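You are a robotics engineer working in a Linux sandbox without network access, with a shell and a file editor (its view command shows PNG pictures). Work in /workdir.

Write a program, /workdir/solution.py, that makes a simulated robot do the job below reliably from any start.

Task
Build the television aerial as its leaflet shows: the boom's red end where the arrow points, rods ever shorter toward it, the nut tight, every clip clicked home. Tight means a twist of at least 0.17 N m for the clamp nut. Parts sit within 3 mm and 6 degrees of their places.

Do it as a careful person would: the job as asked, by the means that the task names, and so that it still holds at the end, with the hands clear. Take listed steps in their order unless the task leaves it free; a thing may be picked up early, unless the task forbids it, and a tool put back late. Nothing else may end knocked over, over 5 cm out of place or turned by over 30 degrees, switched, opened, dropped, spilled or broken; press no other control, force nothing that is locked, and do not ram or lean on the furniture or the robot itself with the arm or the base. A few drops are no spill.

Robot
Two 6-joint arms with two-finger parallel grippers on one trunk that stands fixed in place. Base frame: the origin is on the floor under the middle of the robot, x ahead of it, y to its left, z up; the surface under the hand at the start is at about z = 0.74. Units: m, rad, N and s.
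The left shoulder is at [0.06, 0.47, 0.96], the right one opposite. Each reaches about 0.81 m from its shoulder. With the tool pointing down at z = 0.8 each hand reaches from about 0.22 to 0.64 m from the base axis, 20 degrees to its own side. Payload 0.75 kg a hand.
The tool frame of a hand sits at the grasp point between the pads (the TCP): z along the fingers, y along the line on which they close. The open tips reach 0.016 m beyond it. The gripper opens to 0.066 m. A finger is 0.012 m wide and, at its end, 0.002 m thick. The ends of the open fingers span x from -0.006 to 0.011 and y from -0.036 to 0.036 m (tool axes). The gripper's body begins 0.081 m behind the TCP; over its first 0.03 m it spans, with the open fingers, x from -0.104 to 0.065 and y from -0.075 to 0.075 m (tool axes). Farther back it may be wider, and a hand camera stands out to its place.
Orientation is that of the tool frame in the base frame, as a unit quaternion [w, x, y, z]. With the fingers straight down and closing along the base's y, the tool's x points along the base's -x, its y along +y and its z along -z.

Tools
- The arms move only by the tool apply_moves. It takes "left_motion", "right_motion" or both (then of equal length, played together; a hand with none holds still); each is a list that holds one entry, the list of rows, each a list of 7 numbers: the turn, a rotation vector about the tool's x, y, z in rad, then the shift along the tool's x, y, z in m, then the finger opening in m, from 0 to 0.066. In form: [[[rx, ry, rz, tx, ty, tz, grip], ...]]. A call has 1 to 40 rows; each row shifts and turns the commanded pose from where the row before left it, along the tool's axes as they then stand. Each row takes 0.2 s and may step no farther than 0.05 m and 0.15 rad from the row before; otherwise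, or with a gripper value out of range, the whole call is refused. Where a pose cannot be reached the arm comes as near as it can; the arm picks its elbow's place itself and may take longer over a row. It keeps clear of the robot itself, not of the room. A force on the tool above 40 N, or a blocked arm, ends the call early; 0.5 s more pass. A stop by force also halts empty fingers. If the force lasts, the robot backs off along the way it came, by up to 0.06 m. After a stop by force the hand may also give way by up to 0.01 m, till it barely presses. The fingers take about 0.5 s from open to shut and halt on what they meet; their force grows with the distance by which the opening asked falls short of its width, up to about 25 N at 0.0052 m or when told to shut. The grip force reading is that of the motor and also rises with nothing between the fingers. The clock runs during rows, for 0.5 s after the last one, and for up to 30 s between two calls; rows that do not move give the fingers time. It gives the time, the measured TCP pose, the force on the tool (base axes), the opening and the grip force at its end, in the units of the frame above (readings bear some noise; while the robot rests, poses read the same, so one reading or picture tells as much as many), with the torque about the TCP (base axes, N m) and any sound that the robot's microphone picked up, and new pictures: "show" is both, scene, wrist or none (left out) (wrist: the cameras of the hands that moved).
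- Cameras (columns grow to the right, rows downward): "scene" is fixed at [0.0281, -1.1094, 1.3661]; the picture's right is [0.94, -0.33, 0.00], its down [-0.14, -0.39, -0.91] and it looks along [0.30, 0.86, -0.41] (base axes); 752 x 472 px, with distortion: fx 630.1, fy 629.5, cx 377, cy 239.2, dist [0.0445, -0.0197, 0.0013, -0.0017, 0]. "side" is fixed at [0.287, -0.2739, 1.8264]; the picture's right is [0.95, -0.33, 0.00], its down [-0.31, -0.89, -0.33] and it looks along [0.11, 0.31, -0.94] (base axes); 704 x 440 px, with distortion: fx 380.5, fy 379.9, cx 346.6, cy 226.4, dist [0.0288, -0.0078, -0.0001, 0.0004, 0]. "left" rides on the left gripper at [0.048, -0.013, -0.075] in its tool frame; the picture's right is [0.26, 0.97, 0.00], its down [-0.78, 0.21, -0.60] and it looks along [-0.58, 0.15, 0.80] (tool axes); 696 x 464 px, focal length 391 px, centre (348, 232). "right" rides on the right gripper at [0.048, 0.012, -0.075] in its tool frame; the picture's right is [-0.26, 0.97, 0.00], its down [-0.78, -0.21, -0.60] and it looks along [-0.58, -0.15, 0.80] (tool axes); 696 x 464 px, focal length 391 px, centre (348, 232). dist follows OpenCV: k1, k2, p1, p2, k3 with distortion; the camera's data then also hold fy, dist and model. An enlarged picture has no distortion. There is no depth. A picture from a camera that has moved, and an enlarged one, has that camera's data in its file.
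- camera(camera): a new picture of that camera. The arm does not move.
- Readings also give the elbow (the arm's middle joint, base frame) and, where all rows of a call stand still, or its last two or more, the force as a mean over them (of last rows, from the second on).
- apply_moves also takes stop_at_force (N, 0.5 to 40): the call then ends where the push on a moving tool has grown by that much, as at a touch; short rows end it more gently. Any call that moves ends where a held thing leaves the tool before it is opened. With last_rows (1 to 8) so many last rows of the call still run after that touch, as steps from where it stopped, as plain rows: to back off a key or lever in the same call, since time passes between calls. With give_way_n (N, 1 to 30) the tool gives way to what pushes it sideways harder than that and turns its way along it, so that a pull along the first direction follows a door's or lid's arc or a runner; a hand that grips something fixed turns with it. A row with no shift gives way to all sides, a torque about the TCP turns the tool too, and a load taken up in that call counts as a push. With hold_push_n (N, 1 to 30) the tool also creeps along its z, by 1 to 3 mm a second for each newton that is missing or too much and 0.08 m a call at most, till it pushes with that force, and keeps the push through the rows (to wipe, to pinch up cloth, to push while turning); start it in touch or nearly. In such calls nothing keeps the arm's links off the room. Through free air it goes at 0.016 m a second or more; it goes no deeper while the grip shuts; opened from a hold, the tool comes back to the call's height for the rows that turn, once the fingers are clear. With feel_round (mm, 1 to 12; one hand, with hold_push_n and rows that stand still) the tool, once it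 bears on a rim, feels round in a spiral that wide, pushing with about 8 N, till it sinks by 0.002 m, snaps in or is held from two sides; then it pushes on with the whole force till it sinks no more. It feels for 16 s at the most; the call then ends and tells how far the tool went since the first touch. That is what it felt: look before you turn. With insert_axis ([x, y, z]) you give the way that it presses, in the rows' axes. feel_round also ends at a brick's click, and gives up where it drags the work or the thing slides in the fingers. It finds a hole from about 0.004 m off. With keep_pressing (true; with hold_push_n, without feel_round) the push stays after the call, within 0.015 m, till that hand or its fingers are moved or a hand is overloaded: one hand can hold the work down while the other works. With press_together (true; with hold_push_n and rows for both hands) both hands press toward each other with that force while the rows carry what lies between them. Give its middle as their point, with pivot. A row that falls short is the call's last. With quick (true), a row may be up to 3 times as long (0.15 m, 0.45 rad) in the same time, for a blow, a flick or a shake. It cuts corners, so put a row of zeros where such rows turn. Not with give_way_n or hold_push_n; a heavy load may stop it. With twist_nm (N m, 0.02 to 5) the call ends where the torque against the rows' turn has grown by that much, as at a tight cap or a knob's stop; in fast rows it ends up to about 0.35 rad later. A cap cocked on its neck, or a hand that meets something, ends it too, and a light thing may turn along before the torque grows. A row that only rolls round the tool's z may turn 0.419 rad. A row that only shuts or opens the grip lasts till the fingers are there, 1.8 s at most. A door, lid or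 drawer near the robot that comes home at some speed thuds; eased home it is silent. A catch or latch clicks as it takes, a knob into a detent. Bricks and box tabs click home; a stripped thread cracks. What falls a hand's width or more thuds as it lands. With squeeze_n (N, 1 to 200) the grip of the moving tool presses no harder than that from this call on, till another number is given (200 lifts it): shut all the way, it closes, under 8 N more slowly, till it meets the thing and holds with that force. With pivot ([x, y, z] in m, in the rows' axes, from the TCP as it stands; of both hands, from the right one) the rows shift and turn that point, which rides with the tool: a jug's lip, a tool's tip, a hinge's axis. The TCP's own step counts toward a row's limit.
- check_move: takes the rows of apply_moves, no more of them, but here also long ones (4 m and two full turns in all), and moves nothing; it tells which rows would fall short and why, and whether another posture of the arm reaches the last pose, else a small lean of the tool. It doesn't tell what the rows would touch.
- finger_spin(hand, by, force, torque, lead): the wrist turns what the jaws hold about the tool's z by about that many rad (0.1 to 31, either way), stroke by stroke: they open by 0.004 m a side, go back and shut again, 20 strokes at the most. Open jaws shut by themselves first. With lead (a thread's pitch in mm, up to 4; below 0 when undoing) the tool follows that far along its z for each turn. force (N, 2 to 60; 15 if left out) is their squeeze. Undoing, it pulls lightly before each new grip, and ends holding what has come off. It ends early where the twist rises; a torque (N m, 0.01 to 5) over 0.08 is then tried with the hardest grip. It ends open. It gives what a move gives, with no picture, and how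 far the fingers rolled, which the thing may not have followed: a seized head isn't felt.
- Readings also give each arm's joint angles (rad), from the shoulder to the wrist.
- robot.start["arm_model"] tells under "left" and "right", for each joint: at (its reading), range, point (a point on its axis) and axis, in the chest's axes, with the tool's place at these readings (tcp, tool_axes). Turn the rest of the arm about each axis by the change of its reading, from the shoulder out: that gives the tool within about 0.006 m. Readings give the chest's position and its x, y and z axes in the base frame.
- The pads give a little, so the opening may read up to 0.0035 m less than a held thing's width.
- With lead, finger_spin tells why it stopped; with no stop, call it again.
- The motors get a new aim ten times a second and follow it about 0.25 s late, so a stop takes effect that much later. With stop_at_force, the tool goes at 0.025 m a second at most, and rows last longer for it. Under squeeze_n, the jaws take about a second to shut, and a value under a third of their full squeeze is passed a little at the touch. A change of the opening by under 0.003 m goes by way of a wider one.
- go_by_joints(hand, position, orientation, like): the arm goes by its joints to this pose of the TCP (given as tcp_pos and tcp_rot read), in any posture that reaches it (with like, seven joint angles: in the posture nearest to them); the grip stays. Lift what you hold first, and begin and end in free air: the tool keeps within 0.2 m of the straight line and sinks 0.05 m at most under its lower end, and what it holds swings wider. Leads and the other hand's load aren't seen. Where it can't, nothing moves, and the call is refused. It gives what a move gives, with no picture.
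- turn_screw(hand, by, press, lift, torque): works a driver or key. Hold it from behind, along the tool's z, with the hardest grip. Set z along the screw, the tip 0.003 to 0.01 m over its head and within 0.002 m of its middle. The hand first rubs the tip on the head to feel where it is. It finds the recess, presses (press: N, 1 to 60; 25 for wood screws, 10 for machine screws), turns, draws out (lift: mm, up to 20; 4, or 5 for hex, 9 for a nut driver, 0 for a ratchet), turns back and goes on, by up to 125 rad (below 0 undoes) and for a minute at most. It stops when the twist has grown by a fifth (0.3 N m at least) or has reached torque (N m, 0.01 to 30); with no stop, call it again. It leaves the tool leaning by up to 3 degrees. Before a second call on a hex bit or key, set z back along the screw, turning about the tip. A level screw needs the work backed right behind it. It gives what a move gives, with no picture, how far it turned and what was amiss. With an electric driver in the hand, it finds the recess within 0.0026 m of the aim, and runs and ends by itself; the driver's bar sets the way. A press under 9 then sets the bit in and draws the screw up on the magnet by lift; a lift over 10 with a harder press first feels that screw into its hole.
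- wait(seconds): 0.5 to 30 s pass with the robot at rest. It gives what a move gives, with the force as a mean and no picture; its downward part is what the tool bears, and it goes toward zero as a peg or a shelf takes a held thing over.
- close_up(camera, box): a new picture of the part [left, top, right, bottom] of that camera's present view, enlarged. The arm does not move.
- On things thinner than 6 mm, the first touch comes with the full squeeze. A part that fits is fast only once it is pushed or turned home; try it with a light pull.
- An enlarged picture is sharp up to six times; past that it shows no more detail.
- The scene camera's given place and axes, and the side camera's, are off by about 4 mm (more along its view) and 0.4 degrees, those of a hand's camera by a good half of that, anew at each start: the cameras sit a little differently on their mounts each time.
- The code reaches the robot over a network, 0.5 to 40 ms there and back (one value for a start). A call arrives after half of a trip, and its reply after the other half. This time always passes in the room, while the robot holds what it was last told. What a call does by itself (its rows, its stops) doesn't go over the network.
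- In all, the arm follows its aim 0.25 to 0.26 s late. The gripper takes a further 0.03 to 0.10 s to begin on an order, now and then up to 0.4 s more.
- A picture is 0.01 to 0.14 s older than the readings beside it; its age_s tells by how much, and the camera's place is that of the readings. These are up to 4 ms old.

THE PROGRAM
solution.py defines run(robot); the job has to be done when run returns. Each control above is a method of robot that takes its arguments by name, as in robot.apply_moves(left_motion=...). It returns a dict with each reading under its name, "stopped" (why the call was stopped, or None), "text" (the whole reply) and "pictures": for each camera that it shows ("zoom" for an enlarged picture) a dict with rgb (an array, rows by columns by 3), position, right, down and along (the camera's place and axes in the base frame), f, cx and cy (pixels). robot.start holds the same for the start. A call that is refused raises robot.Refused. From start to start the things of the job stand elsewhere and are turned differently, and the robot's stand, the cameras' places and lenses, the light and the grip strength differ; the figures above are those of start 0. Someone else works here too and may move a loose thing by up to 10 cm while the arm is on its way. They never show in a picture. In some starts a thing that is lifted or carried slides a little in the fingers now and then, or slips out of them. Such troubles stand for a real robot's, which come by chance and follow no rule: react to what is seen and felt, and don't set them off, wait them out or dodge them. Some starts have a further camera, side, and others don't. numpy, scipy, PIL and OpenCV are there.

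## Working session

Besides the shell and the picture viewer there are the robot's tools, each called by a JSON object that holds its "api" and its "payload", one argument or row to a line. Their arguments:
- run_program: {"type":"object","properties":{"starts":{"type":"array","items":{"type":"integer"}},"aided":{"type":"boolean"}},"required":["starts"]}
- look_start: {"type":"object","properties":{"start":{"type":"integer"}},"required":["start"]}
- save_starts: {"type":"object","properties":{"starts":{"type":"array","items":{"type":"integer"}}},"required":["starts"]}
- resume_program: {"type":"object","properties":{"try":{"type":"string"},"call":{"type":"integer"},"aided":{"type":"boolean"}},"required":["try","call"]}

Start 0 reads:
time_s: 0.0
left_tcp_pos: [0.363, 0.2091, 1.0517]
left_tcp_rot: [-0.003, 0.0, 1.0, 0.004]
left_ft_force: [-0.6, -0.7, -0.3]
left_wrist_torque: [-0.03, 0.0, 0.01]
left_width: 0.0659
left_finger_force: 0.0
left_joint angles: [0.712, 0.145, 0.0, 1.415, -0.002, 1.592, 0.71]
left_elbow: [0.137, 0.403, 1.248]
right_tcp_pos: [0.3431, -0.0848, 1.0093]
right_tcp_rot: [-0.005, -0.001, 1.0, -0.005]
right_ft_force: [-0.3, 0.3, -0.4]
right_wrist_torque: [-0.01, -0.04, 0.01]
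right_width: 0.0659
right_finger_force: 0.2
right_joint angles: [0.935, 0.436, 0.0, 1.126, 0.003, 1.593, 0.932]
right_elbow: [0.1671, -0.324, 1.207]
chest position: [0.0, 0.0001, 0.9601]
chest axes: [[1.0, 0.0, 0.0], [0.0, 1.0, 0.0], [0.0, 0.0, 1.0]]
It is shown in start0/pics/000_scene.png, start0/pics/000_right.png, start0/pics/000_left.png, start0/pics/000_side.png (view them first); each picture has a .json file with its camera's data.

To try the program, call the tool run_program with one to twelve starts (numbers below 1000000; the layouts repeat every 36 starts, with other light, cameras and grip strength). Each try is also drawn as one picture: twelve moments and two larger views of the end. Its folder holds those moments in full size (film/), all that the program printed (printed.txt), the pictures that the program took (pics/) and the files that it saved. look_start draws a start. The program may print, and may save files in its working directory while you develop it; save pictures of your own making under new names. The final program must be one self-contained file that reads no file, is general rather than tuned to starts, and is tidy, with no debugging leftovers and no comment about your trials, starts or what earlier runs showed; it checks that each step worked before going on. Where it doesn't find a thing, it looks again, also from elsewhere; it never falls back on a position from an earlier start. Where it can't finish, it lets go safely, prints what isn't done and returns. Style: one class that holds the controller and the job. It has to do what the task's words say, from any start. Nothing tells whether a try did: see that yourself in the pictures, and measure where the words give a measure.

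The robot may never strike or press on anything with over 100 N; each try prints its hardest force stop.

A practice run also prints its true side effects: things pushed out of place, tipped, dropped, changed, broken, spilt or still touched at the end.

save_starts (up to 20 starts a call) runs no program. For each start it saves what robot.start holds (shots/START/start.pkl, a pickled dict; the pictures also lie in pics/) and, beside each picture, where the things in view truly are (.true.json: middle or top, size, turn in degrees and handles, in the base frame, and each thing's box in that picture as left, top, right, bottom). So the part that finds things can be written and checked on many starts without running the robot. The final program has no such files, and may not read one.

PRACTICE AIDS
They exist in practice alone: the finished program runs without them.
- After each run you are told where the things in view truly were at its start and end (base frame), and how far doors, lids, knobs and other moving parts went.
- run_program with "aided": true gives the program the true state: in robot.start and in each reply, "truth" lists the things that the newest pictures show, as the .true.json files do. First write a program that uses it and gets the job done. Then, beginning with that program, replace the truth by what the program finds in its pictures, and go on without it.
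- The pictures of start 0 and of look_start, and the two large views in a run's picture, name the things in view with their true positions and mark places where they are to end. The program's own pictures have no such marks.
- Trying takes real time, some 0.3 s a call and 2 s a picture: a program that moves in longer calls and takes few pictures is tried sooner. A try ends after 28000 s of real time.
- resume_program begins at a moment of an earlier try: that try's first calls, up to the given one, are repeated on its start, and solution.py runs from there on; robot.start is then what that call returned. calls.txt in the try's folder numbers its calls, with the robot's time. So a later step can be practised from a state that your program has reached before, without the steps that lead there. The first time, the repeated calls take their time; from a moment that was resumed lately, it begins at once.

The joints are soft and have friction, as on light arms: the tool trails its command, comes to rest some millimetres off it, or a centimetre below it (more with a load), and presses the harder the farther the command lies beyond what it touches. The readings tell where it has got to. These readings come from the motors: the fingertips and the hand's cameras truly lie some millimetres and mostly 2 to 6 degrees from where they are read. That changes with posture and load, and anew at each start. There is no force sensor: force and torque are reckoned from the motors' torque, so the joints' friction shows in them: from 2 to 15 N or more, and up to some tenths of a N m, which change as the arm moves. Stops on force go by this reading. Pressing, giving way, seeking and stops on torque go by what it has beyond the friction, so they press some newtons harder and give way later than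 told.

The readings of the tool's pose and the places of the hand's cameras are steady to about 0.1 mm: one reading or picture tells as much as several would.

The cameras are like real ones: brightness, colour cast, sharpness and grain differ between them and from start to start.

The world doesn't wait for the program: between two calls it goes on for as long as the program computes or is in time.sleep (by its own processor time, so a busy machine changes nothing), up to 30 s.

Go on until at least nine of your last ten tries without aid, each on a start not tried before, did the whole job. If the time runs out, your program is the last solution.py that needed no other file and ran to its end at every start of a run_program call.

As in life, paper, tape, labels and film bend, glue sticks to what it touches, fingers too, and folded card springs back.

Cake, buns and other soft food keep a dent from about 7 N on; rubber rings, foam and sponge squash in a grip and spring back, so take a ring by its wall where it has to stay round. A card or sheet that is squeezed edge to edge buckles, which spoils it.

```bash
cd /workdir; ls -laR . | head -60; cat start0/pics/*.json; nproc; free -g; python3 -V; pip list 2>/dev/null
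```

```text
.:
total 16
drwxr-xr-x  4 agent agent 4096 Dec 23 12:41 .
drwxr-xr-x 22 root  root  4096 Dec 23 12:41 ..
drwxr-xr-x  2 agent agent 4096 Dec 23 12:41 pics
drwxr-xr-x  3 agent agent 4096 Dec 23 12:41 start0

./pics:
total 8
drwxr-xr-x 2 agent agent 4096 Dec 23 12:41 .
drwxr-xr-x 4 agent agent 4096 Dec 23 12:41 ..

./start0:
total 12
drwxr-xr-x 3 agent agent 4096 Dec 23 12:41 .
drwxr-xr-x 4 agent agent 4096 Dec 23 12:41 ..
drwxr-xr-x 2 agent agent 4096 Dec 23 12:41 pics

./start0/pics:
total 1860
drwxr-xr-x 2 agent agent   4096 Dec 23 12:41 .
drwxr-xr-x 3 agent agent   4096 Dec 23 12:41 ..
-rw-r--r-- 1 agent agent    196 Jan  1  1970 000_left.json
-rw-r--r-- 1 agent agent 467096 Jan  1  1970 000_left.png
-rw-r--r-- 1 agent agent    199 Jan  1  1970 000_right.json
-rw-r--r-- 1 agent agent 411732 Jan  1  1970 000_right.png
-rw-r--r-- 1 agent agent    277 Jan  1  1970 000_scene.json
-rw-r--r-- 1 agent agent 467618 Jan  1  1970 000_scene.png
-rw-r--r-- 1 agent agent    275 Jan  1  1970 000_side.json
-rw-r--r-- 1 agent agent 522904 Jan  1  1970 000_side.png
{"position": [0.3165, 0.196, 1.1271], "right": [-0.2553, 0.9668, 0.0104], "down": [0.781, 0.1999, 0.5917], "along": [0.5701, 0.1591, -0.8061], "f": 391.3, "cx": 348.0, "cy": 232.0, "age_s": 0.112}{"position": [0.2954, -0.072, 1.0847], "right": [0.254, 0.9671, -0.0127], "down": [0.7832, -0.1979, 0.5893], "along": [0.5674, -0.1596, -0.8078], "f": 391.3, "cx": 348.0, "cy": 232.0, "age_s": 0.101}{"position": [0.0281, -1.1094, 1.3661], "right": [0.9433, -0.3319, 0.0], "down": [-0.1377, -0.3913, -0.9099], "along": [0.302, 0.8583, -0.4148], "f": 630.1, "cx": 377.0, "cy": 239.2, "fy": 629.5, "dist": [0.0445, -0.0197, 0.0013, -0.0017, 0], "model": "radial", "age_s": 0.108}{"position": [0.287, -0.2739, 1.8264], "right": [0.9452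, -0.3265, 0.0], "down": [-0.3082, -0.892, -0.3306], "along": [0.108, 0.3125, -0.9438], "f": 380.5, "cx": 346.6, "cy": 226.4, "fy": 379.9, "dist": [0.0288, -0.0078, -0.0001, 0.0004, 0], "model": "radial", "age_s": 0.113}2
               total        used        free      shared  buff/cache   available
Mem:               3           0           3           0           0           3
Swap:              0           0           0
Python 3.13.15
```

View /workdir/start0/pics/000_scene.png

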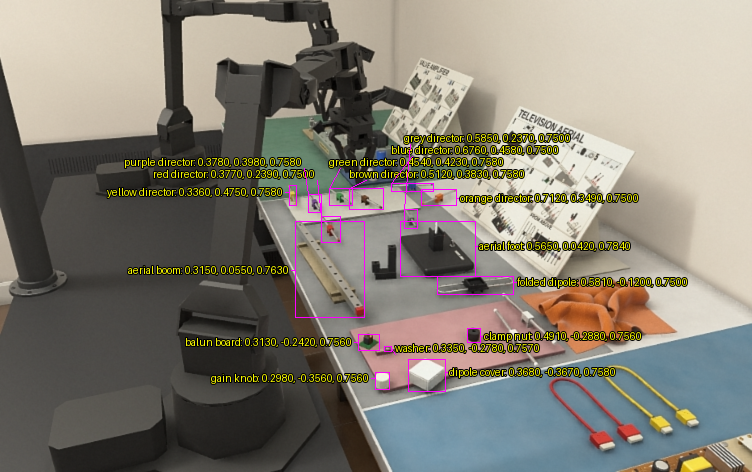

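View /workdir/start0/pics/000_side.png

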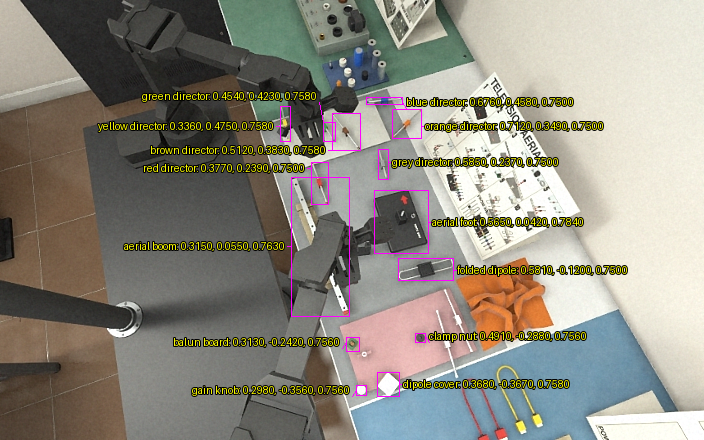

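View /workdir/start0/pics/000_left.png

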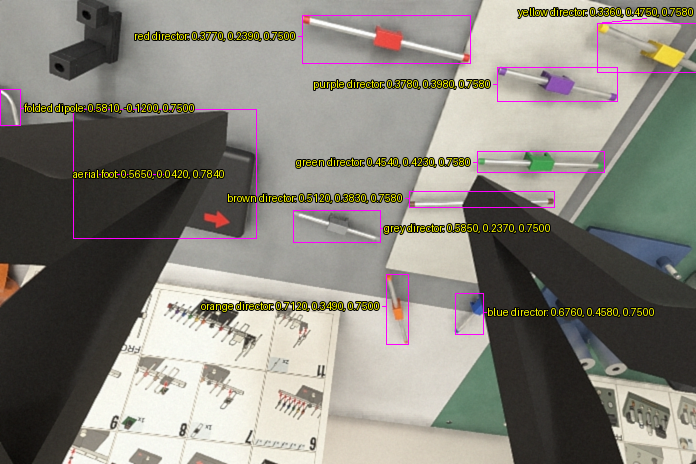

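View /workdir/start0/pics/000_right.png

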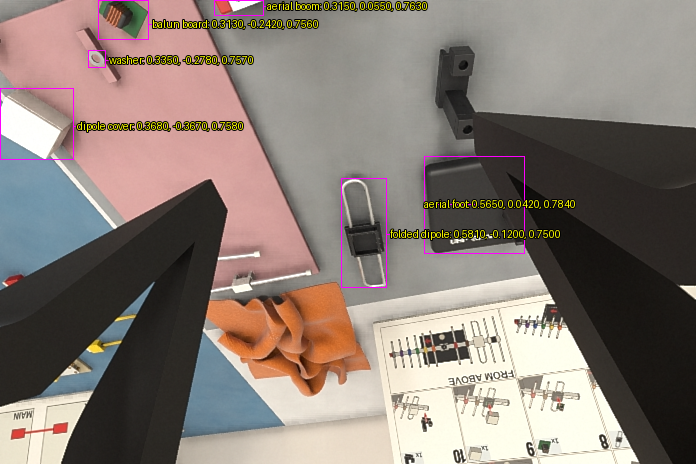

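```bash
cd /workdir; cat > solution.py <<'EOF'
import numpy as np
def run(robot):
    s=robot.start
    for k,v in s.items():
        if k!='pictures': print(k, v)
    print(dir(robot))
    for cam,box in [('scene',[460,95,640,290]),('side',[420,70,600,270]),('scene',[480,100,600,180]),('scene',[460,160,580,240]),('scene',[520,190,640,270])]:
        r=robot.close_up(camera=cam,box=box)
        print({k:(v if k!='pictures' else {c:{a:(b if a!='rgb' else b.shape) for a,b in p.items()} for c,p in v.items()}) for k,v in r.items() if k!='truth'})
EOF
```

```text
(no output)
```

{"api": "run_program", "payload": {
  "starts": [0],
  "aided": true
}}

```text
start 0: the program ran to its end; ended at 0 s after 5 calls; force stops 0; side effects: none; picture: runs/001_start0/film.png
truly, at the start (base frame, m): aerial foot middle [0.565, 0.042, 0.784], turned 86.0 degrees; aerial boom middle [0.315, 0.055, 0.763], turned -88.0 degrees; washer middle [0.335, -0.278, 0.757], turned -90.0 degrees; balun board middle [0.313, -0.242, 0.756], turned -56.0 degrees; clamp nut middle [0.491, -0.288, 0.756], turned 9.0 degrees; gain knob middle [0.298, -0.356, 0.756], turned 52.0 degrees; brown director middle [0.512, 0.383, 0.758], turned 14.0 degrees; red director middle [0.377, 0.239, 0.75], turned 0.0 degrees; orange director middle [0.712, 0.349, 0.75], turned 117.0 degrees; yellow director middle [0.336, 0.475, 0.758], turned 174.0 degrees; green director middle [0.454, 0.423, 0.758], turned 10.0 degrees; blue director middle [0.676, 0.458, 0.75], turned 78.0 degrees; purple director middle [0.378, 0.398, 0.758], turned 0.0 degrees; grey director middle [0.585, 0.237, 0.75], turned -8.0 degrees; folded dipole middle [0.581, -0.12, 0.75], turned 85.0 degrees; dipole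 cover middle [0.368, -0.367, 0.758], turned -60.0 degrees
truly, at the end (base frame, m): aerial foot middle [0.565, 0.042, 0.784], turned 86.0 degrees; aerial boom middle [0.315, 0.055, 0.763], turned -88.0 degrees; washer middle [0.335, -0.278, 0.757], turned -90.0 degrees; balun board middle [0.313, -0.242, 0.756], turned -56.0 degrees; clamp nut middle [0.491, -0.288, 0.756], turned 9.0 degrees; gain knob middle [0.298, -0.356, 0.756], turned 52.0 degrees; brown director middle [0.512, 0.383, 0.758], turned 14.0 degrees; red director middle [0.377, 0.239, 0.75], turned 0.0 degrees; orange director middle [0.712, 0.349, 0.75], turned 117.0 degrees; yellow director middle [0.336, 0.475, 0.758], turned 174.0 degrees; green director middle [0.454, 0.423, 0.758], turned 10.0 degrees; blue director middle [0.676, 0.458, 0.75], turned 78.0 degrees; purple director middle [0.378, 0.398, 0.758], turned 0.0 degrees; grey director middle [0.585, 0.237, 0.75], turned -8.0 degrees; folded dipole middle [0.581, -0.12, 0.75], turned 85.0 degrees; dipole cover middle [0.368, -0.367, 0.758], turned -60.0 degrees
__class__', '__delattr__', '__dict__', '__dir__', '__doc__', '__eq__', '__firstlineno__', '__format__', '__ge__', '__getattr__', '__getattribute__', '__getstate__', '__gt__', '__hash__', '__init__', '__init_subclass__', '__le__', '__lt__', '__module__', '__ne__', '__new__', '__reduce__', '__reduce_ex__', '__repr__', '__setattr__', '__sizeof__', '__static_attributes__', '__str__', '__subclasshook__', '__weakref__', '_answer', '_n', 'start']
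{'stopped': None, 'text': '2.42 times; it has an f, cx and cy of its own', '2.42 times; it has an f, cx and cy of its own': '', 'pictures': {'zoom': {'position': array([ 0.0281, -1.1094,  1.3661]), 'right': array([ 0.9433, -0.3319,  0.    ]), 'down': array([-0.1377, -0.3913, -0.9099]), 'along': array([ 0.302 ,  0.8583, -0.4148]), 'f': 1524.5, 'cx': -41.0, 'cy': 348.7, 'age_s': 0.101, 'rgb': (472, 752, 3)}}}
{'stopped': None, 'text': '2.22 times; it has an f, cx and cy of its own', '2.22 times; it has an f, cx and cy of its own': '', 'pictures': {'zoom': {'position': array([ 0.287 , -0.2739,  1.8264]), 'right': array([ 0.9452, -0.3265,  0.    ]), 'down': array([-0.3082, -0.892 , -0.3306]), 'along': array([ 0.108 ,  0.3125, -0.9438]), 'f': 843.2, 'cx': -6.3, 'cy': 344.9, 'age_s': 0.106, 'rgb': (442, 704, 3)}}}
{'stopped': None, 'text': '5.90 times; it has an f, cx and cy of its own', '5.90 times; it has an f, cx and cy of its own': '', 'pictures': {'zoom': {'position': array([ 0.0281, -1.1094,  1.3661]), 'right': array([ 0.9433, -0.3319,  0.    ]), 'down': array([-0.1377, -0.3913, -0.9099]), 'along': array([ 0.302 ,  0.8583, -0.4148]), 'f': 3717.5, 'cx': -583.2, 'cy': 820.4, 'age_s': 0.088, 'rgb': (472, 752, 3)}}}
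{'stopped': None, 'text': '5.89 times; it has an f, cx and cy of its own', '5.89 times; it has an f, cx and cy of its own': '', 'pictures': {'zoom': {'position': array([ 0.0281, -1.1094,  1.3661]), 'right': array([ 0.9433, -0.3319,  0.    ]), 'down': array([-0.1377, -0.3913, -0.9099]), 'along': array([ 0.302 ,  0.8583, -0.4148]), 'f': 3710.0, 'cx': -464.6, 'cy': 466.7, 'age_s': 0.098, 'rgb': (472, 752, 3)}}}
{'stopped': None, 'text': '5.90 times; it has an f, cx and cy of its own', '5.90 times; it has an f, cx and cy of its own': '', 'pictures': {'zoom': {'position': array([ 0.0281, -1.1094,  1.3661]), 'right': array([ 0.9433, -0.3319,  0.    ]), 'down': array([-0.1377, -0.3913, -0.9099]), 'along': array([ 0.302 ,  0.8583, -0.4148]), 'f': 3717.5, 'cx': -817.3, 'cy': 290.3, 'age_s': 0.094, 'rgb': (472, 752, 3)}}}
```

{"api": "save_starts", "payload": {
  "starts": [0,1,2,3,4,5,6,7,8,9,10,11,12,13,14,15,16,17,18,19]
}}

```text
shots/0: start.pkl, pics/000_scene.true.json, pics/000_right.true.json, pics/000_left.true.json, pics/000_side.true.json
shots/1: start.pkl, pics/000_scene.true.json, pics/000_right.true.json, pics/000_left.true.json, pics/000_side.true.json
shots/2: start.pkl, pics/000_scene.true.json, pics/000_right.true.json, pics/000_left.true.json, pics/000_side.true.json
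shots/3: start.pkl, pics/000_scene.true.json, pics/000_right.true.json, pics/000_left.true.json, pics/000_side.true.json
shots/4: start.pkl, pics/000_scene.true.json, pics/000_right.true.json, pics/000_left.true.json, pics/000_side.true.json
shots/5: start.pkl, pics/000_scene.true.json, pics/000_right.true.json, pics/000_left.true.json, pics/000_side.true.json
shots/6: start.pkl, pics/000_scene.true.json, pics/000_right.true.json, pics/000_left.true.json, pics/000_side.true.json
shots/7: start.pkl, pics/000_scene.true.json, pics/000_right.true.json, pics/000_left.true.json, pics/000_side.true.json
shots/8: start.pkl, pics/000_scene.true.json, pics/000_right.true.json, pics/000_left.true.json, pics/000_side.true.json
shots/9: start.pkl, pics/000_scene.true.json, pics/000_right.true.json, pics/000_left.true.json, pics/000_side.true.json
shots/10: start.pkl, pics/000_scene.true.json, pics/000_right.true.json, pics/000_left.true.json, pics/000_side.true.json
shots/11: start.pkl, pics/000_scene.true.json, pics/000_right.true.json, pics/000_left.true.json, pics/000_side.true.json
shots/12: start.pkl, pics/000_scene.true.json, pics/000_right.true.json, pics/000_left.true.json, pics/000_side.true.json
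shots/13: start.pkl, pics/000_scene.true.json, pics/000_right.true.json, pics/000_left.true.json, pics/000_side.true.json
shots/14: start.pkl, pics/000_scene.true.json, pics/000_right.true.json, pics/000_left.true.json, pics/000_side.true.json
shots/15: start.pkl, pics/000_scene.true.json, pics/000_right.true.json, pics/000_left.true.json, pics/000_side.true.json
shots/16: start.pkl, pics/000_scene.true.json, pics/000_right.true.json, pics/000_left.true.json, pics/000_side.true.json
shots/17: start.pkl, pics/000_scene.true.json, pics/000_right.true.json, pics/000_left.true.json, pics/000_side.true.json
shots/18: start.pkl, pics/000_scene.true.json, pics/000_right.true.json, pics/000_left.true.json, pics/000_side.true.json
shots/19: start.pkl, pics/000_scene.true.json, pics/000_right.true.json, pics/000_left.true.json, pics/000_side.true.json
```

```bash
cd /workdir; find runs/001_start0 | head -50; cat runs/001_start0/printed.txt | head -c 9000; echo; cat shots/0/pics/000_scene.true.json; ls shots/0 shots/0/pics
```

```text
runs/001_start0
runs/001_start0/film
runs/001_start0/film/01_0s.png
runs/001_start0/film/11_0s.png
runs/001_start0/film/09_0s.png
runs/001_start0/film/03_0s.png
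runs/001_start0/film/06_0s.png
runs/001_start0/film/02_0s.png
runs/001_start0/film/00_0s.png
runs/001_start0/film/04_0s.png
runs/001_start0/film/10_0s.png
runs/001_start0/film/08_0s.png
runs/001_start0/film/07_0s.png
runs/001_start0/film/05_0s.png
runs/001_start0/calls.txt
runs/001_start0/solution.py
runs/001_start0/printed.txt
runs/001_start0/pics
runs/001_start0/pics/004_zoom.png
runs/001_start0/pics/000_scene.png
runs/001_start0/pics/003_zoom.json
runs/001_start0/pics/005_zoom.png
runs/001_start0/pics/000_left.json
runs/001_start0/pics/000_left.png
runs/001_start0/pics/002_zoom.json
runs/001_start0/pics/000_scene.json
runs/001_start0/pics/000_right.png
runs/001_start0/pics/001_zoom.png
runs/001_start0/pics/001_zoom.json
runs/001_start0/pics/004_zoom.json
runs/001_start0/pics/000_side.json
runs/001_start0/pics/003_zoom.png
runs/001_start0/pics/002_zoom.png
runs/001_start0/pics/005_zoom.json
runs/001_start0/pics/000_right.json
runs/001_start0/pics/000_side.png
runs/001_start0/film.png
stopped None
text time_s: 0.0
left_tcp_pos: [0.363, 0.2091, 1.0517]
left_tcp_rot: [-0.003, 0.0, 1.0, 0.004]
left_ft_force: [-0.6, -0.7, -0.3]
left_wrist_torque: [-0.03, 0.0, 0.01]
left_width: 0.0659
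left_finger_force: 0.0
left_joint angles: [0.712, 0.145, 0.0, 1.415, -0.002, 1.592, 0.71]
left_elbow: [0.137, 0.403, 1.248]
right_tcp_pos: [0.3431, -0.0848, 1.0093]
right_tcp_rot: [-0.005, -0.001, 1.0, -0.005]
right_ft_force: [-0.3, 0.3, -0.4]
right_wrist_torque: [-0.01, -0.04, 0.01]
right_width: 0.0659
right_finger_force: 0.2
right_joint angles: [0.935, 0.436, 0.0, 1.126, 0.003, 1.593, 0.932]
right_elbow: [0.1671, -0.324, 1.207]
chest position: [0.0, 0.0001, 0.9601]
chest axes: [[1.0, 0.0, 0.0], [0.0, 1.0, 0.0], [0.0, 0.0, 1.0]]
time_s 0.0
left_tcp_pos [0.363, 0.2091, 1.0517]
left_tcp_rot [-0.003, 0.0, 1.0, 0.004]
left_ft_force [-0.6, -0.7, -0.3]
left_wrist_torque [-0.03, 0.0, 0.01]
left_width 0.0659
left_finger_force 0.0
left_joint angles [0.712, 0.145, 0.0, 1.415, -0.002, 1.592, 0.71]
left_elbow [0.137, 0.403, 1.248]
right_tcp_pos [0.3431, -0.0848, 1.0093]
right_tcp_rot [-0.005, -0.001, 1.0, -0.005]
right_ft_force [-0.3, 0.3, -0.4]
right_wrist_torque [-0.01, -0.04, 0.01]
right_width 0.0659
right_finger_force 0.2
right_joint angles [0.935, 0.436, 0.0, 1.126, 0.003, 1.593, 0.932]
right_elbow [0.1671, -0.324, 1.207]
chest position [0.0, 0.0001, 0.9601]
chest axes [[1.0, 0.0, 0.0], [0.0, 1.0, 0.0], [0.0, 0.0, 1.0]]
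truth [{'name': 'aerial foot', 'centre': [0.565, 0.042, 0.784], 'size': [0.18, 0.114, 0.088], 'yaw': 86.0, 'tilt': 0, 'foot_top_z': [0.74, 0.828]}, {'name': 'aerial boom', 'centre': [0.315, 0.055, 0.763], 'size': [0.442, 0.015, 0.015], 'yaw': -88.0, 'tilt': 0, 'foot_top_z': [0.756, 0.771]}, {'name': 'washer', 'centre': [0.335, -0.278, 0.757], 'size': [0.012, 0.012, 0.002], 'yaw': -90.0, 'tilt': 0, 'foot_top_z': [0.756, 0.758]}, {'name': 'balun board', 'centre': [0.313, -0.242, 0.756], 'size': [0.024, 0.028, 0.016], 'yaw': -56.0, 'tilt': 0, 'foot_top_z': [0.748, 0.764]}, {'name': 'clamp nut', 'centre': [0.491, -0.288, 0.756], 'size': [0.022, 0.022, 0.016], 'yaw': 9.0, 'tilt': 0, 'foot_top_z': [0.748, 0.764]}, {'name': 'gain knob', 'centre': [0.298, -0.356, 0.756], 'size': [0.022, 0.022, 0.016], 'yaw': 52.0, 'tilt': 0, 'foot_top_z': [0.748, 0.764]}, {'name': 'brown director', 'centre': [0.512, 0.383, 0.758], 'size': [0.012, 0.156, 0.021], 'yaw': 14.0, 'tilt': 0, 'foot_top_z': [0.748, 0.769]}, {'name': 'red director', 'centre': [0.377, 0.239, 0.75], 'size': [0.012, 0.149, 0.021], 'yaw': 0.0, 'tilt': 0, 'foot_top_z': [0.74, 0.761]}, {'name': 'orange director', 'centre': [0.712, 0.349, 0.75], 'size': [0.012, 0.142, 0.021], 'yaw': 117.0, 'tilt': 0, 'foot_top_z': [0.74, 0.761]}, {'name': 'yellow director', 'centre': [0.336, 0.475, 0.758], 'size': [0.012, 0.135, 0.021], 'yaw': 174.0, 'tilt': 0, 'foot_top_z': [0.748, 0.769]}, {'name': 'green director', 'centre': [0.454, 0.423, 0.758], 'size': [0.012, 0.128, 0.021], 'yaw': 10.0, 'tilt': 0, 'foot_top_z': [0.748, 0.769]}, {'name': 'blue director', 'centre': [0.676, 0.458, 0.75], 'size': [0.012, 0.121, 0.021], 'yaw': 78.0, 'tilt': 0, 'foot_top_z': [0.74, 0.761]}, {'name': 'purple director', 'centre': [0.378, 0.398, 0.758], 'size': [0.012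, 0.114, 0.021], 'yaw': 0.0, 'tilt': 0, 'foot_top_z': [0.748, 0.769]}, {'name': 'grey director', 'centre': [0.585, 0.237, 0.75], 'size': [0.012, 0.107, 0.021], 'yaw': -8.0, 'tilt': 0, 'foot_top_z': [0.74, 0.761]}, {'name': 'folded dipole', 'centre': [0.581, -0.12, 0.75], 'size': [0.039, 0.164, 0.02], 'yaw': 85.0, 'tilt': 0, 'foot_top_z': [0.74, 0.76]}, {'name': 'dipole cover', 'centre': [0.368, -0.367, 0.758], 'size': [0.039, 0.043, 0.021], 'yaw': -60.0, 'tilt': 0, 'foot_top_z': [0.748, 0.769]}]
arm_model {'left': {'at': [0.71157, 0.14451, 0.0, 1.41633, -0.00105, 1.59226, 0.71017], 'range': [[-3.05433, 3.05433], [-1.81514, 1.22173], [0.0, 0.0], [0.03491, 3.10669], [-3.05433, 3.05433], [-1.8326, 2.19911], [-3.05433, 3.05433]], 'point': [[0.06, 0.47, -0.048], [0.06, 0.47, 0.0], [0.06, 0.47, 0.0], [0.1373, 0.4033, 0.2883], [0.2888, 0.2727, 0.2903], [0.3645, 0.2074, 0.2913], [0.3637, 0.2083, 0.1866]], 'axis': [[0.0, 0.0, -1.0], [0.6531, 0.7573, 0.0], [0.0, 0.0, 0.0], [0.6531, 0.7573, 0.0], [-0.7573, 0.653, -0.01], [0.6531, 0.7573, 0.001], [0.0081, -0.0083, 0.9999]], 'slides': [False, False, False, False, False, False, False], 'tcp': [0.363, 0.209, 0.0916], 'tool_axes': [[-1.0, 0.0007, 0.0073], [0.0008, 1.0, 0.0083], [-0.0073, 0.0083, -0.9999]]}, 'right': {'at': [0.93567, 0.43651, 0.0, 1.12609, 0.00314, 1.59349, 0.9327], 'range': [[-3.05433, 3.05433], [-1.81514, 1.22173], [0.0, 0.0], [0.03491, 3.10669], [-3.05433, 3.05433], [-1.8326, 2.19911], [-3.05433, 3.05433]], 'point': [[0.06, -0.47, -0.0481], [0.06, -0.47, 0.0], [0.06, -0.47, 0.0], [0.1673, -0.3244, 0.2467], [0.2859, -0.1634, 0.2483], [0.3452, -0.0829, 0.2491], [0.344, -0.084, 0.1444]], 'axis': [[0.0, 0.0, 1.0], [-0.805, 0.5932, 0.0], [0.0, 0.0, 0.0], [-0.805, 0.5932, 0.0], [0.5932, 0.805, 0.008], [-0.8051, 0.5932, 0.0032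], [-0.0113, -0.01, -0.9999]], 'slides': [False, False, False, False, False, False, False], 'tcp': [0.3431, -0.0849, 0.0494], 'tool_axes': [[-0.9999, -0.0023, 0.0105], [-0.0024, 0.9999, -0.0099], [-0.0105, -0.01, -0.9999]]}}
['Refused', '__class__', '__delattr__', '__dict__', '__dir__', '__doc__', '__eq__', '__firstlineno__', '__format__', '__ge__', '__getattr__', '__getattribute__', '__getstate__', '__gt__', '__hash__', '__init__', '__init_subclass__', '__le__', '__lt__', '__module__', '__ne__', '__new__', '__reduce__', '__reduce_ex__', '__repr__', '__setattr__', '__sizeof__', '__static_attributes__', '__str__', '__subclasshook__', '__weakref__', '_answer', '_n', 'start']
{'stopped': None, 'text': '2.42 times; it has an f, cx and cy of its own', '2.42 times; it has an f, cx and cy of its own': '', 'pictures': {'zoom': {'position': array([ 0.0281, -1.1094,  1.3661]), 'right': array([ 0.9433, -0.3319,  0.    ]), 'down': array([-0.1377, -0.3913, -0.9099]), 'along': array([ 0.302 ,  0.8583, -0.4148]), 'f': 1524.5, 'cx': -41.0, 'cy': 348.7, 'age_s': 0.101, 'rgb': (472, 752, 3)}}}
{'stopped': None, 'text': '2.22 times; it has an f, cx and cy of its own', '2.22 times; it has an f, cx and cy of its own': '', 'pictures': {'zoom': {'position': array([ 0.287 , -0.2739,  1.8264]), 'right': array([ 0.9452, -0.3265,  0.    ]), 'down': array([-0.3082, -0.892 , -0.3306]), 'along': array([ 0.108 ,  0.3125, -0.9438]), 'f': 843.2, 'cx': -6.3, 'cy': 344.9, 'age_s': 0.106, 'rgb': (442, 704, 3)}}}
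{'stopped': None, 'text': '5.90 times; it has an f, cx and cy of its own', '5.90 times; it has an f, cx and cy of its own': '', 'pictures': {'zoom': {'position': array([ 0.0281, -1.1094,  1.3661]), 'right': array([ 0.9433, -0.3319,  0.    ]), 'down': array([-0.1377, -0.3913, -0.9099]), 'along': array([ 0.302 ,  0.8583, -0.4148]), 'f': 3717.5, 'cx': -583.2, 'cy': 820.4, 'age_s': 0.088, 'rgb': (472, 752, 3)}}}
{'stopped': None, 'text': '5.89 times; it has an f, cx and cy of its own', '5.89 times; it has an f, cx and cy of its own': '', 'pictures': {'zoom': {'position': array([ 0.0281, -1.1094,  1.3661]), 'right': array([ 0.9433, -0.3319,  0.    ]), 'down': array([-0.1377, -0.3913, -0.9099]), 'along': array([ 0.302 ,  0.8583, -0.4148]), 'f': 3710.0, 'cx': -464.6, 'cy': 466.7, 'age_s': 0.098, 'rgb': (472, 752, 3)}}}
{'stopped': None, 'text': '5.90 times; it has an f, cx and cy of its own', '5.90 times; it has an f, cx and cy of its own': '', 'pictures': {'zoom': {'position': array([ 0.0281, -1.1094,  1.3661]), 'right': array([ 0.9433, -0.3319,  0.    ]), 'down': array([-0.1377, -0.3913, -0.9099]), 'along': array([ 0.302 ,  0.8583, -0.4148]), 'f': 3717.5, 'cx': -817.3, 'cy': 290.3, 'age_s': 0.094, 'rgb': (472, 752, 3)}}}

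{"time_s": 0.0, "things": [{"name": "aerial foot", "centre": [0.565, 0.042, 0.784], "size": [0.18, 0.114, 0.088], "yaw": 86.0, "tilt": 0, "foot_top_z": [0.74, 0.828], "box": [400, 221, 475, 276]}, {"name": "aerial boom", "centre": [0.315, 0.055, 0.763], "size": [0.442, 0.015, 0.015], "yaw": -88.0, "tilt": 0, "foot_top_z": [0.756, 0.771], "box": [295, 221, 364, 317]}, {"name": "washer", "centre": [0.335, -0.278, 0.757], "size": [0.012, 0.012, 0.002], "yaw": -90.0, "tilt": 0, "foot_top_z": [0.756, 0.758], "box": [384, 346, 391, 351]}, {"name": "balun board", "centre": [0.313, -0.242, 0.756], "size": [0.024, 0.028, 0.016], "yaw": -56.0, "tilt": 0, "foot_top_z": [0.748, 0.764], "box": [358, 334, 379, 350]}, {"name": "clamp nut", "centre": [0.491, -0.288, 0.756], "size": [0.022, 0.022, 0.016], "yaw": 9.0, "tilt": 0, "foot_top_z": [0.748, 0.764], "box": [467, 328, 480, 342]}, {"name": "gain knob", "centre": [0.298, -0.356, 0.756], "size": [0.022, 0.022, 0.016], "yaw": 52.0, "tilt": 0, "foot_top_z": [0.748, 0.764], "box": [375, 372, 389, 389]}, {"name": "brown director", "centre": [0.512, 0.383, 0.758], "size": [0.012, 0.156, 0.021], "yaw": 14.0, "tilt": 0, "foot_top_z": [0.748, 0.769], "box": [349, 188, 383, 209]}, {"name": "red director", "centre": [0.377, 0.239, 0.75], "size": [0.012, 0.149, 0.021], "yaw": 0.0, "tilt": 0, "foot_top_z": [0.74, 0.761], "box": [321, 216, 340, 242]}, {"name": "orange director", "centre": [0.712, 0.349, 0.75], "size": [0.012, 0.142, 0.021], "yaw": 117.0, "tilt": 0, "foot_top_z": [0.74, 0.761], "box": [421, 189, 456, 205]}, {"name": "yellow director", "centre": [0.336, 0.475, 0.758], "size": [0.012, 0.135, 0.021], "yaw": 174.0, "tilt": 0, "foot_top_z": [0.748, 0.769], "box": [289, 185, 296, 205]}, {"name": "green director", "centre": [0.454, 0.423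, 0.758], "size": [0.012, 0.128, 0.021], "yaw": 10.0, "tilt": 0, "foot_top_z": [0.748, 0.769], "box": [329, 188, 352, 205]}, {"name": "blue director", "centre": [0.676, 0.458, 0.75], "size": [0.012, 0.121, 0.021], "yaw": 78.0, "tilt": 0, "foot_top_z": [0.74, 0.761], "box": [391, 183, 433, 191]}, {"name": "purple director", "centre": [0.378, 0.398, 0.758], "size": [0.012, 0.114, 0.021], "yaw": 0.0, "tilt": 0, "foot_top_z": [0.748, 0.769], "box": [308, 194, 321, 212]}, {"name": "grey director", "centre": [0.585, 0.237, 0.75], "size": [0.012, 0.107, 0.021], "yaw": -8.0, "tilt": 0, "foot_top_z": [0.74, 0.761], "box": [404, 209, 417, 228]}, {"name": "folded dipole", "centre": [0.581, -0.12, 0.75], "size": [0.039, 0.164, 0.02], "yaw": 85.0, "tilt": 0, "foot_top_z": [0.74, 0.76], "box": [437, 276, 513, 294]}, {"name": "dipole cover", "centre": [0.368, -0.367, 0.758], "size": [0.039, 0.043, 0.021], "yaw": -60.0, "tilt": 0, "foot_top_z": [0.748, 0.769], "box": [408, 359, 445, 391]}]}shots/0:
pics
start.pkl

shots/0/pics:
000_left.json
000_left.png
000_left.true.json
000_right.json
000_right.png
000_right.true.json
000_scene.json
000_scene.png
000_scene.true.json
000_side.json
000_side.png
000_side.true.json
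```

View /workdir/runs/001_start0/pics/001_zoom.png

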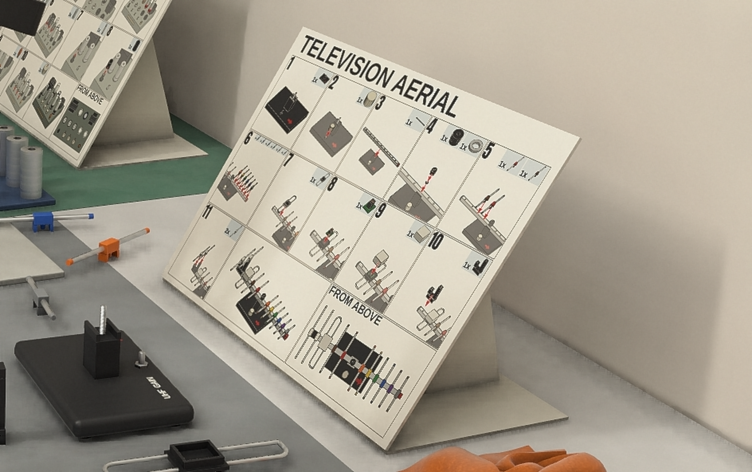

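View /workdir/runs/001_start0/pics/002_zoom.png

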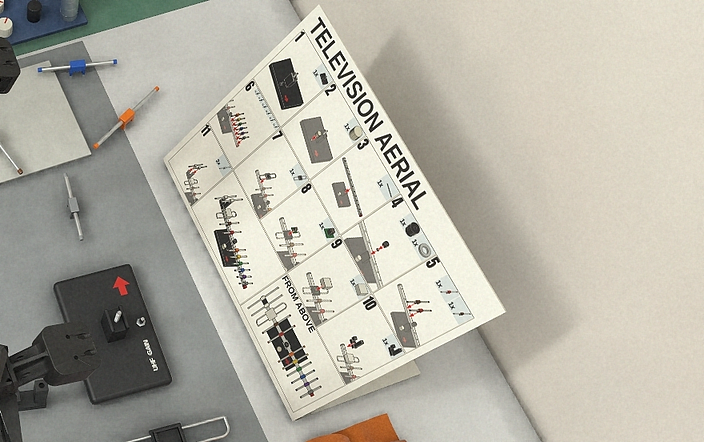

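View /workdir/runs/001_start0/pics/003_zoom.png

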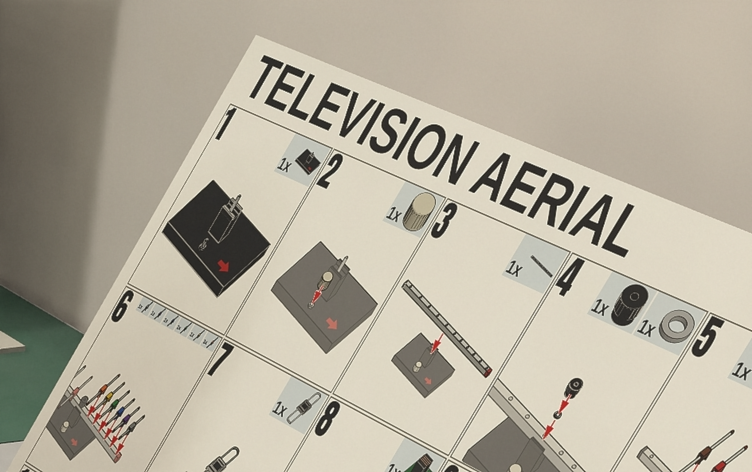

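```bash
cd /workdir; mkdir -p tmp; cat > mont.py <<'EOF'
import sys, cv2, numpy as np
def mont(files, out, cols=3, w=640):
    ims=[]
    for f in files:
        im=cv2.imread(f) if isinstance(f,str) else f
        if im is None: continue
        h=int(im.shape[0]*w/im.shape[1]); im=cv2.resize(im,(w,h),interpolation=cv2.INTER_AREA if w<im.shape[1] else cv2.INTER_CUBIC)
        if isinstance(f,str): cv2.putText(im,'/'.join(f.split('/')[-3:]).replace('/pics',''),(4,14),0,0.45,(0,255,255),1)
        ims.append(im)
    H=max(i.shape[0] for i in ims)
    rows=(len(ims)+cols-1)//cols
    M=np.zeros((rows*H,cols*w,3),np.uint8)
    for k,i in enumerate(ims):
        M[k//cols*H:k//cols*H+i.shape[0],k%cols*w:k%cols*w+w]=i
    cv2.imwrite(out,M)
if __name__=='__main__':
    mont(sys.argv[4:],sys.argv[1],int(sys.argv[2]),int(sys.argv[3]))
EOF
python3 mont.py tmp/m.png 3 660 shots/{1,2,3,4,5,6,7,8,9}/pics/000_scene.png; ls shots/*/pics/000_side.png | wc -l
python3 mont.py tmp/m2.png 3 660 shots/{1,2,3,4,5,6,7,8,9}/pics/000_side.png
```

```text
20
```

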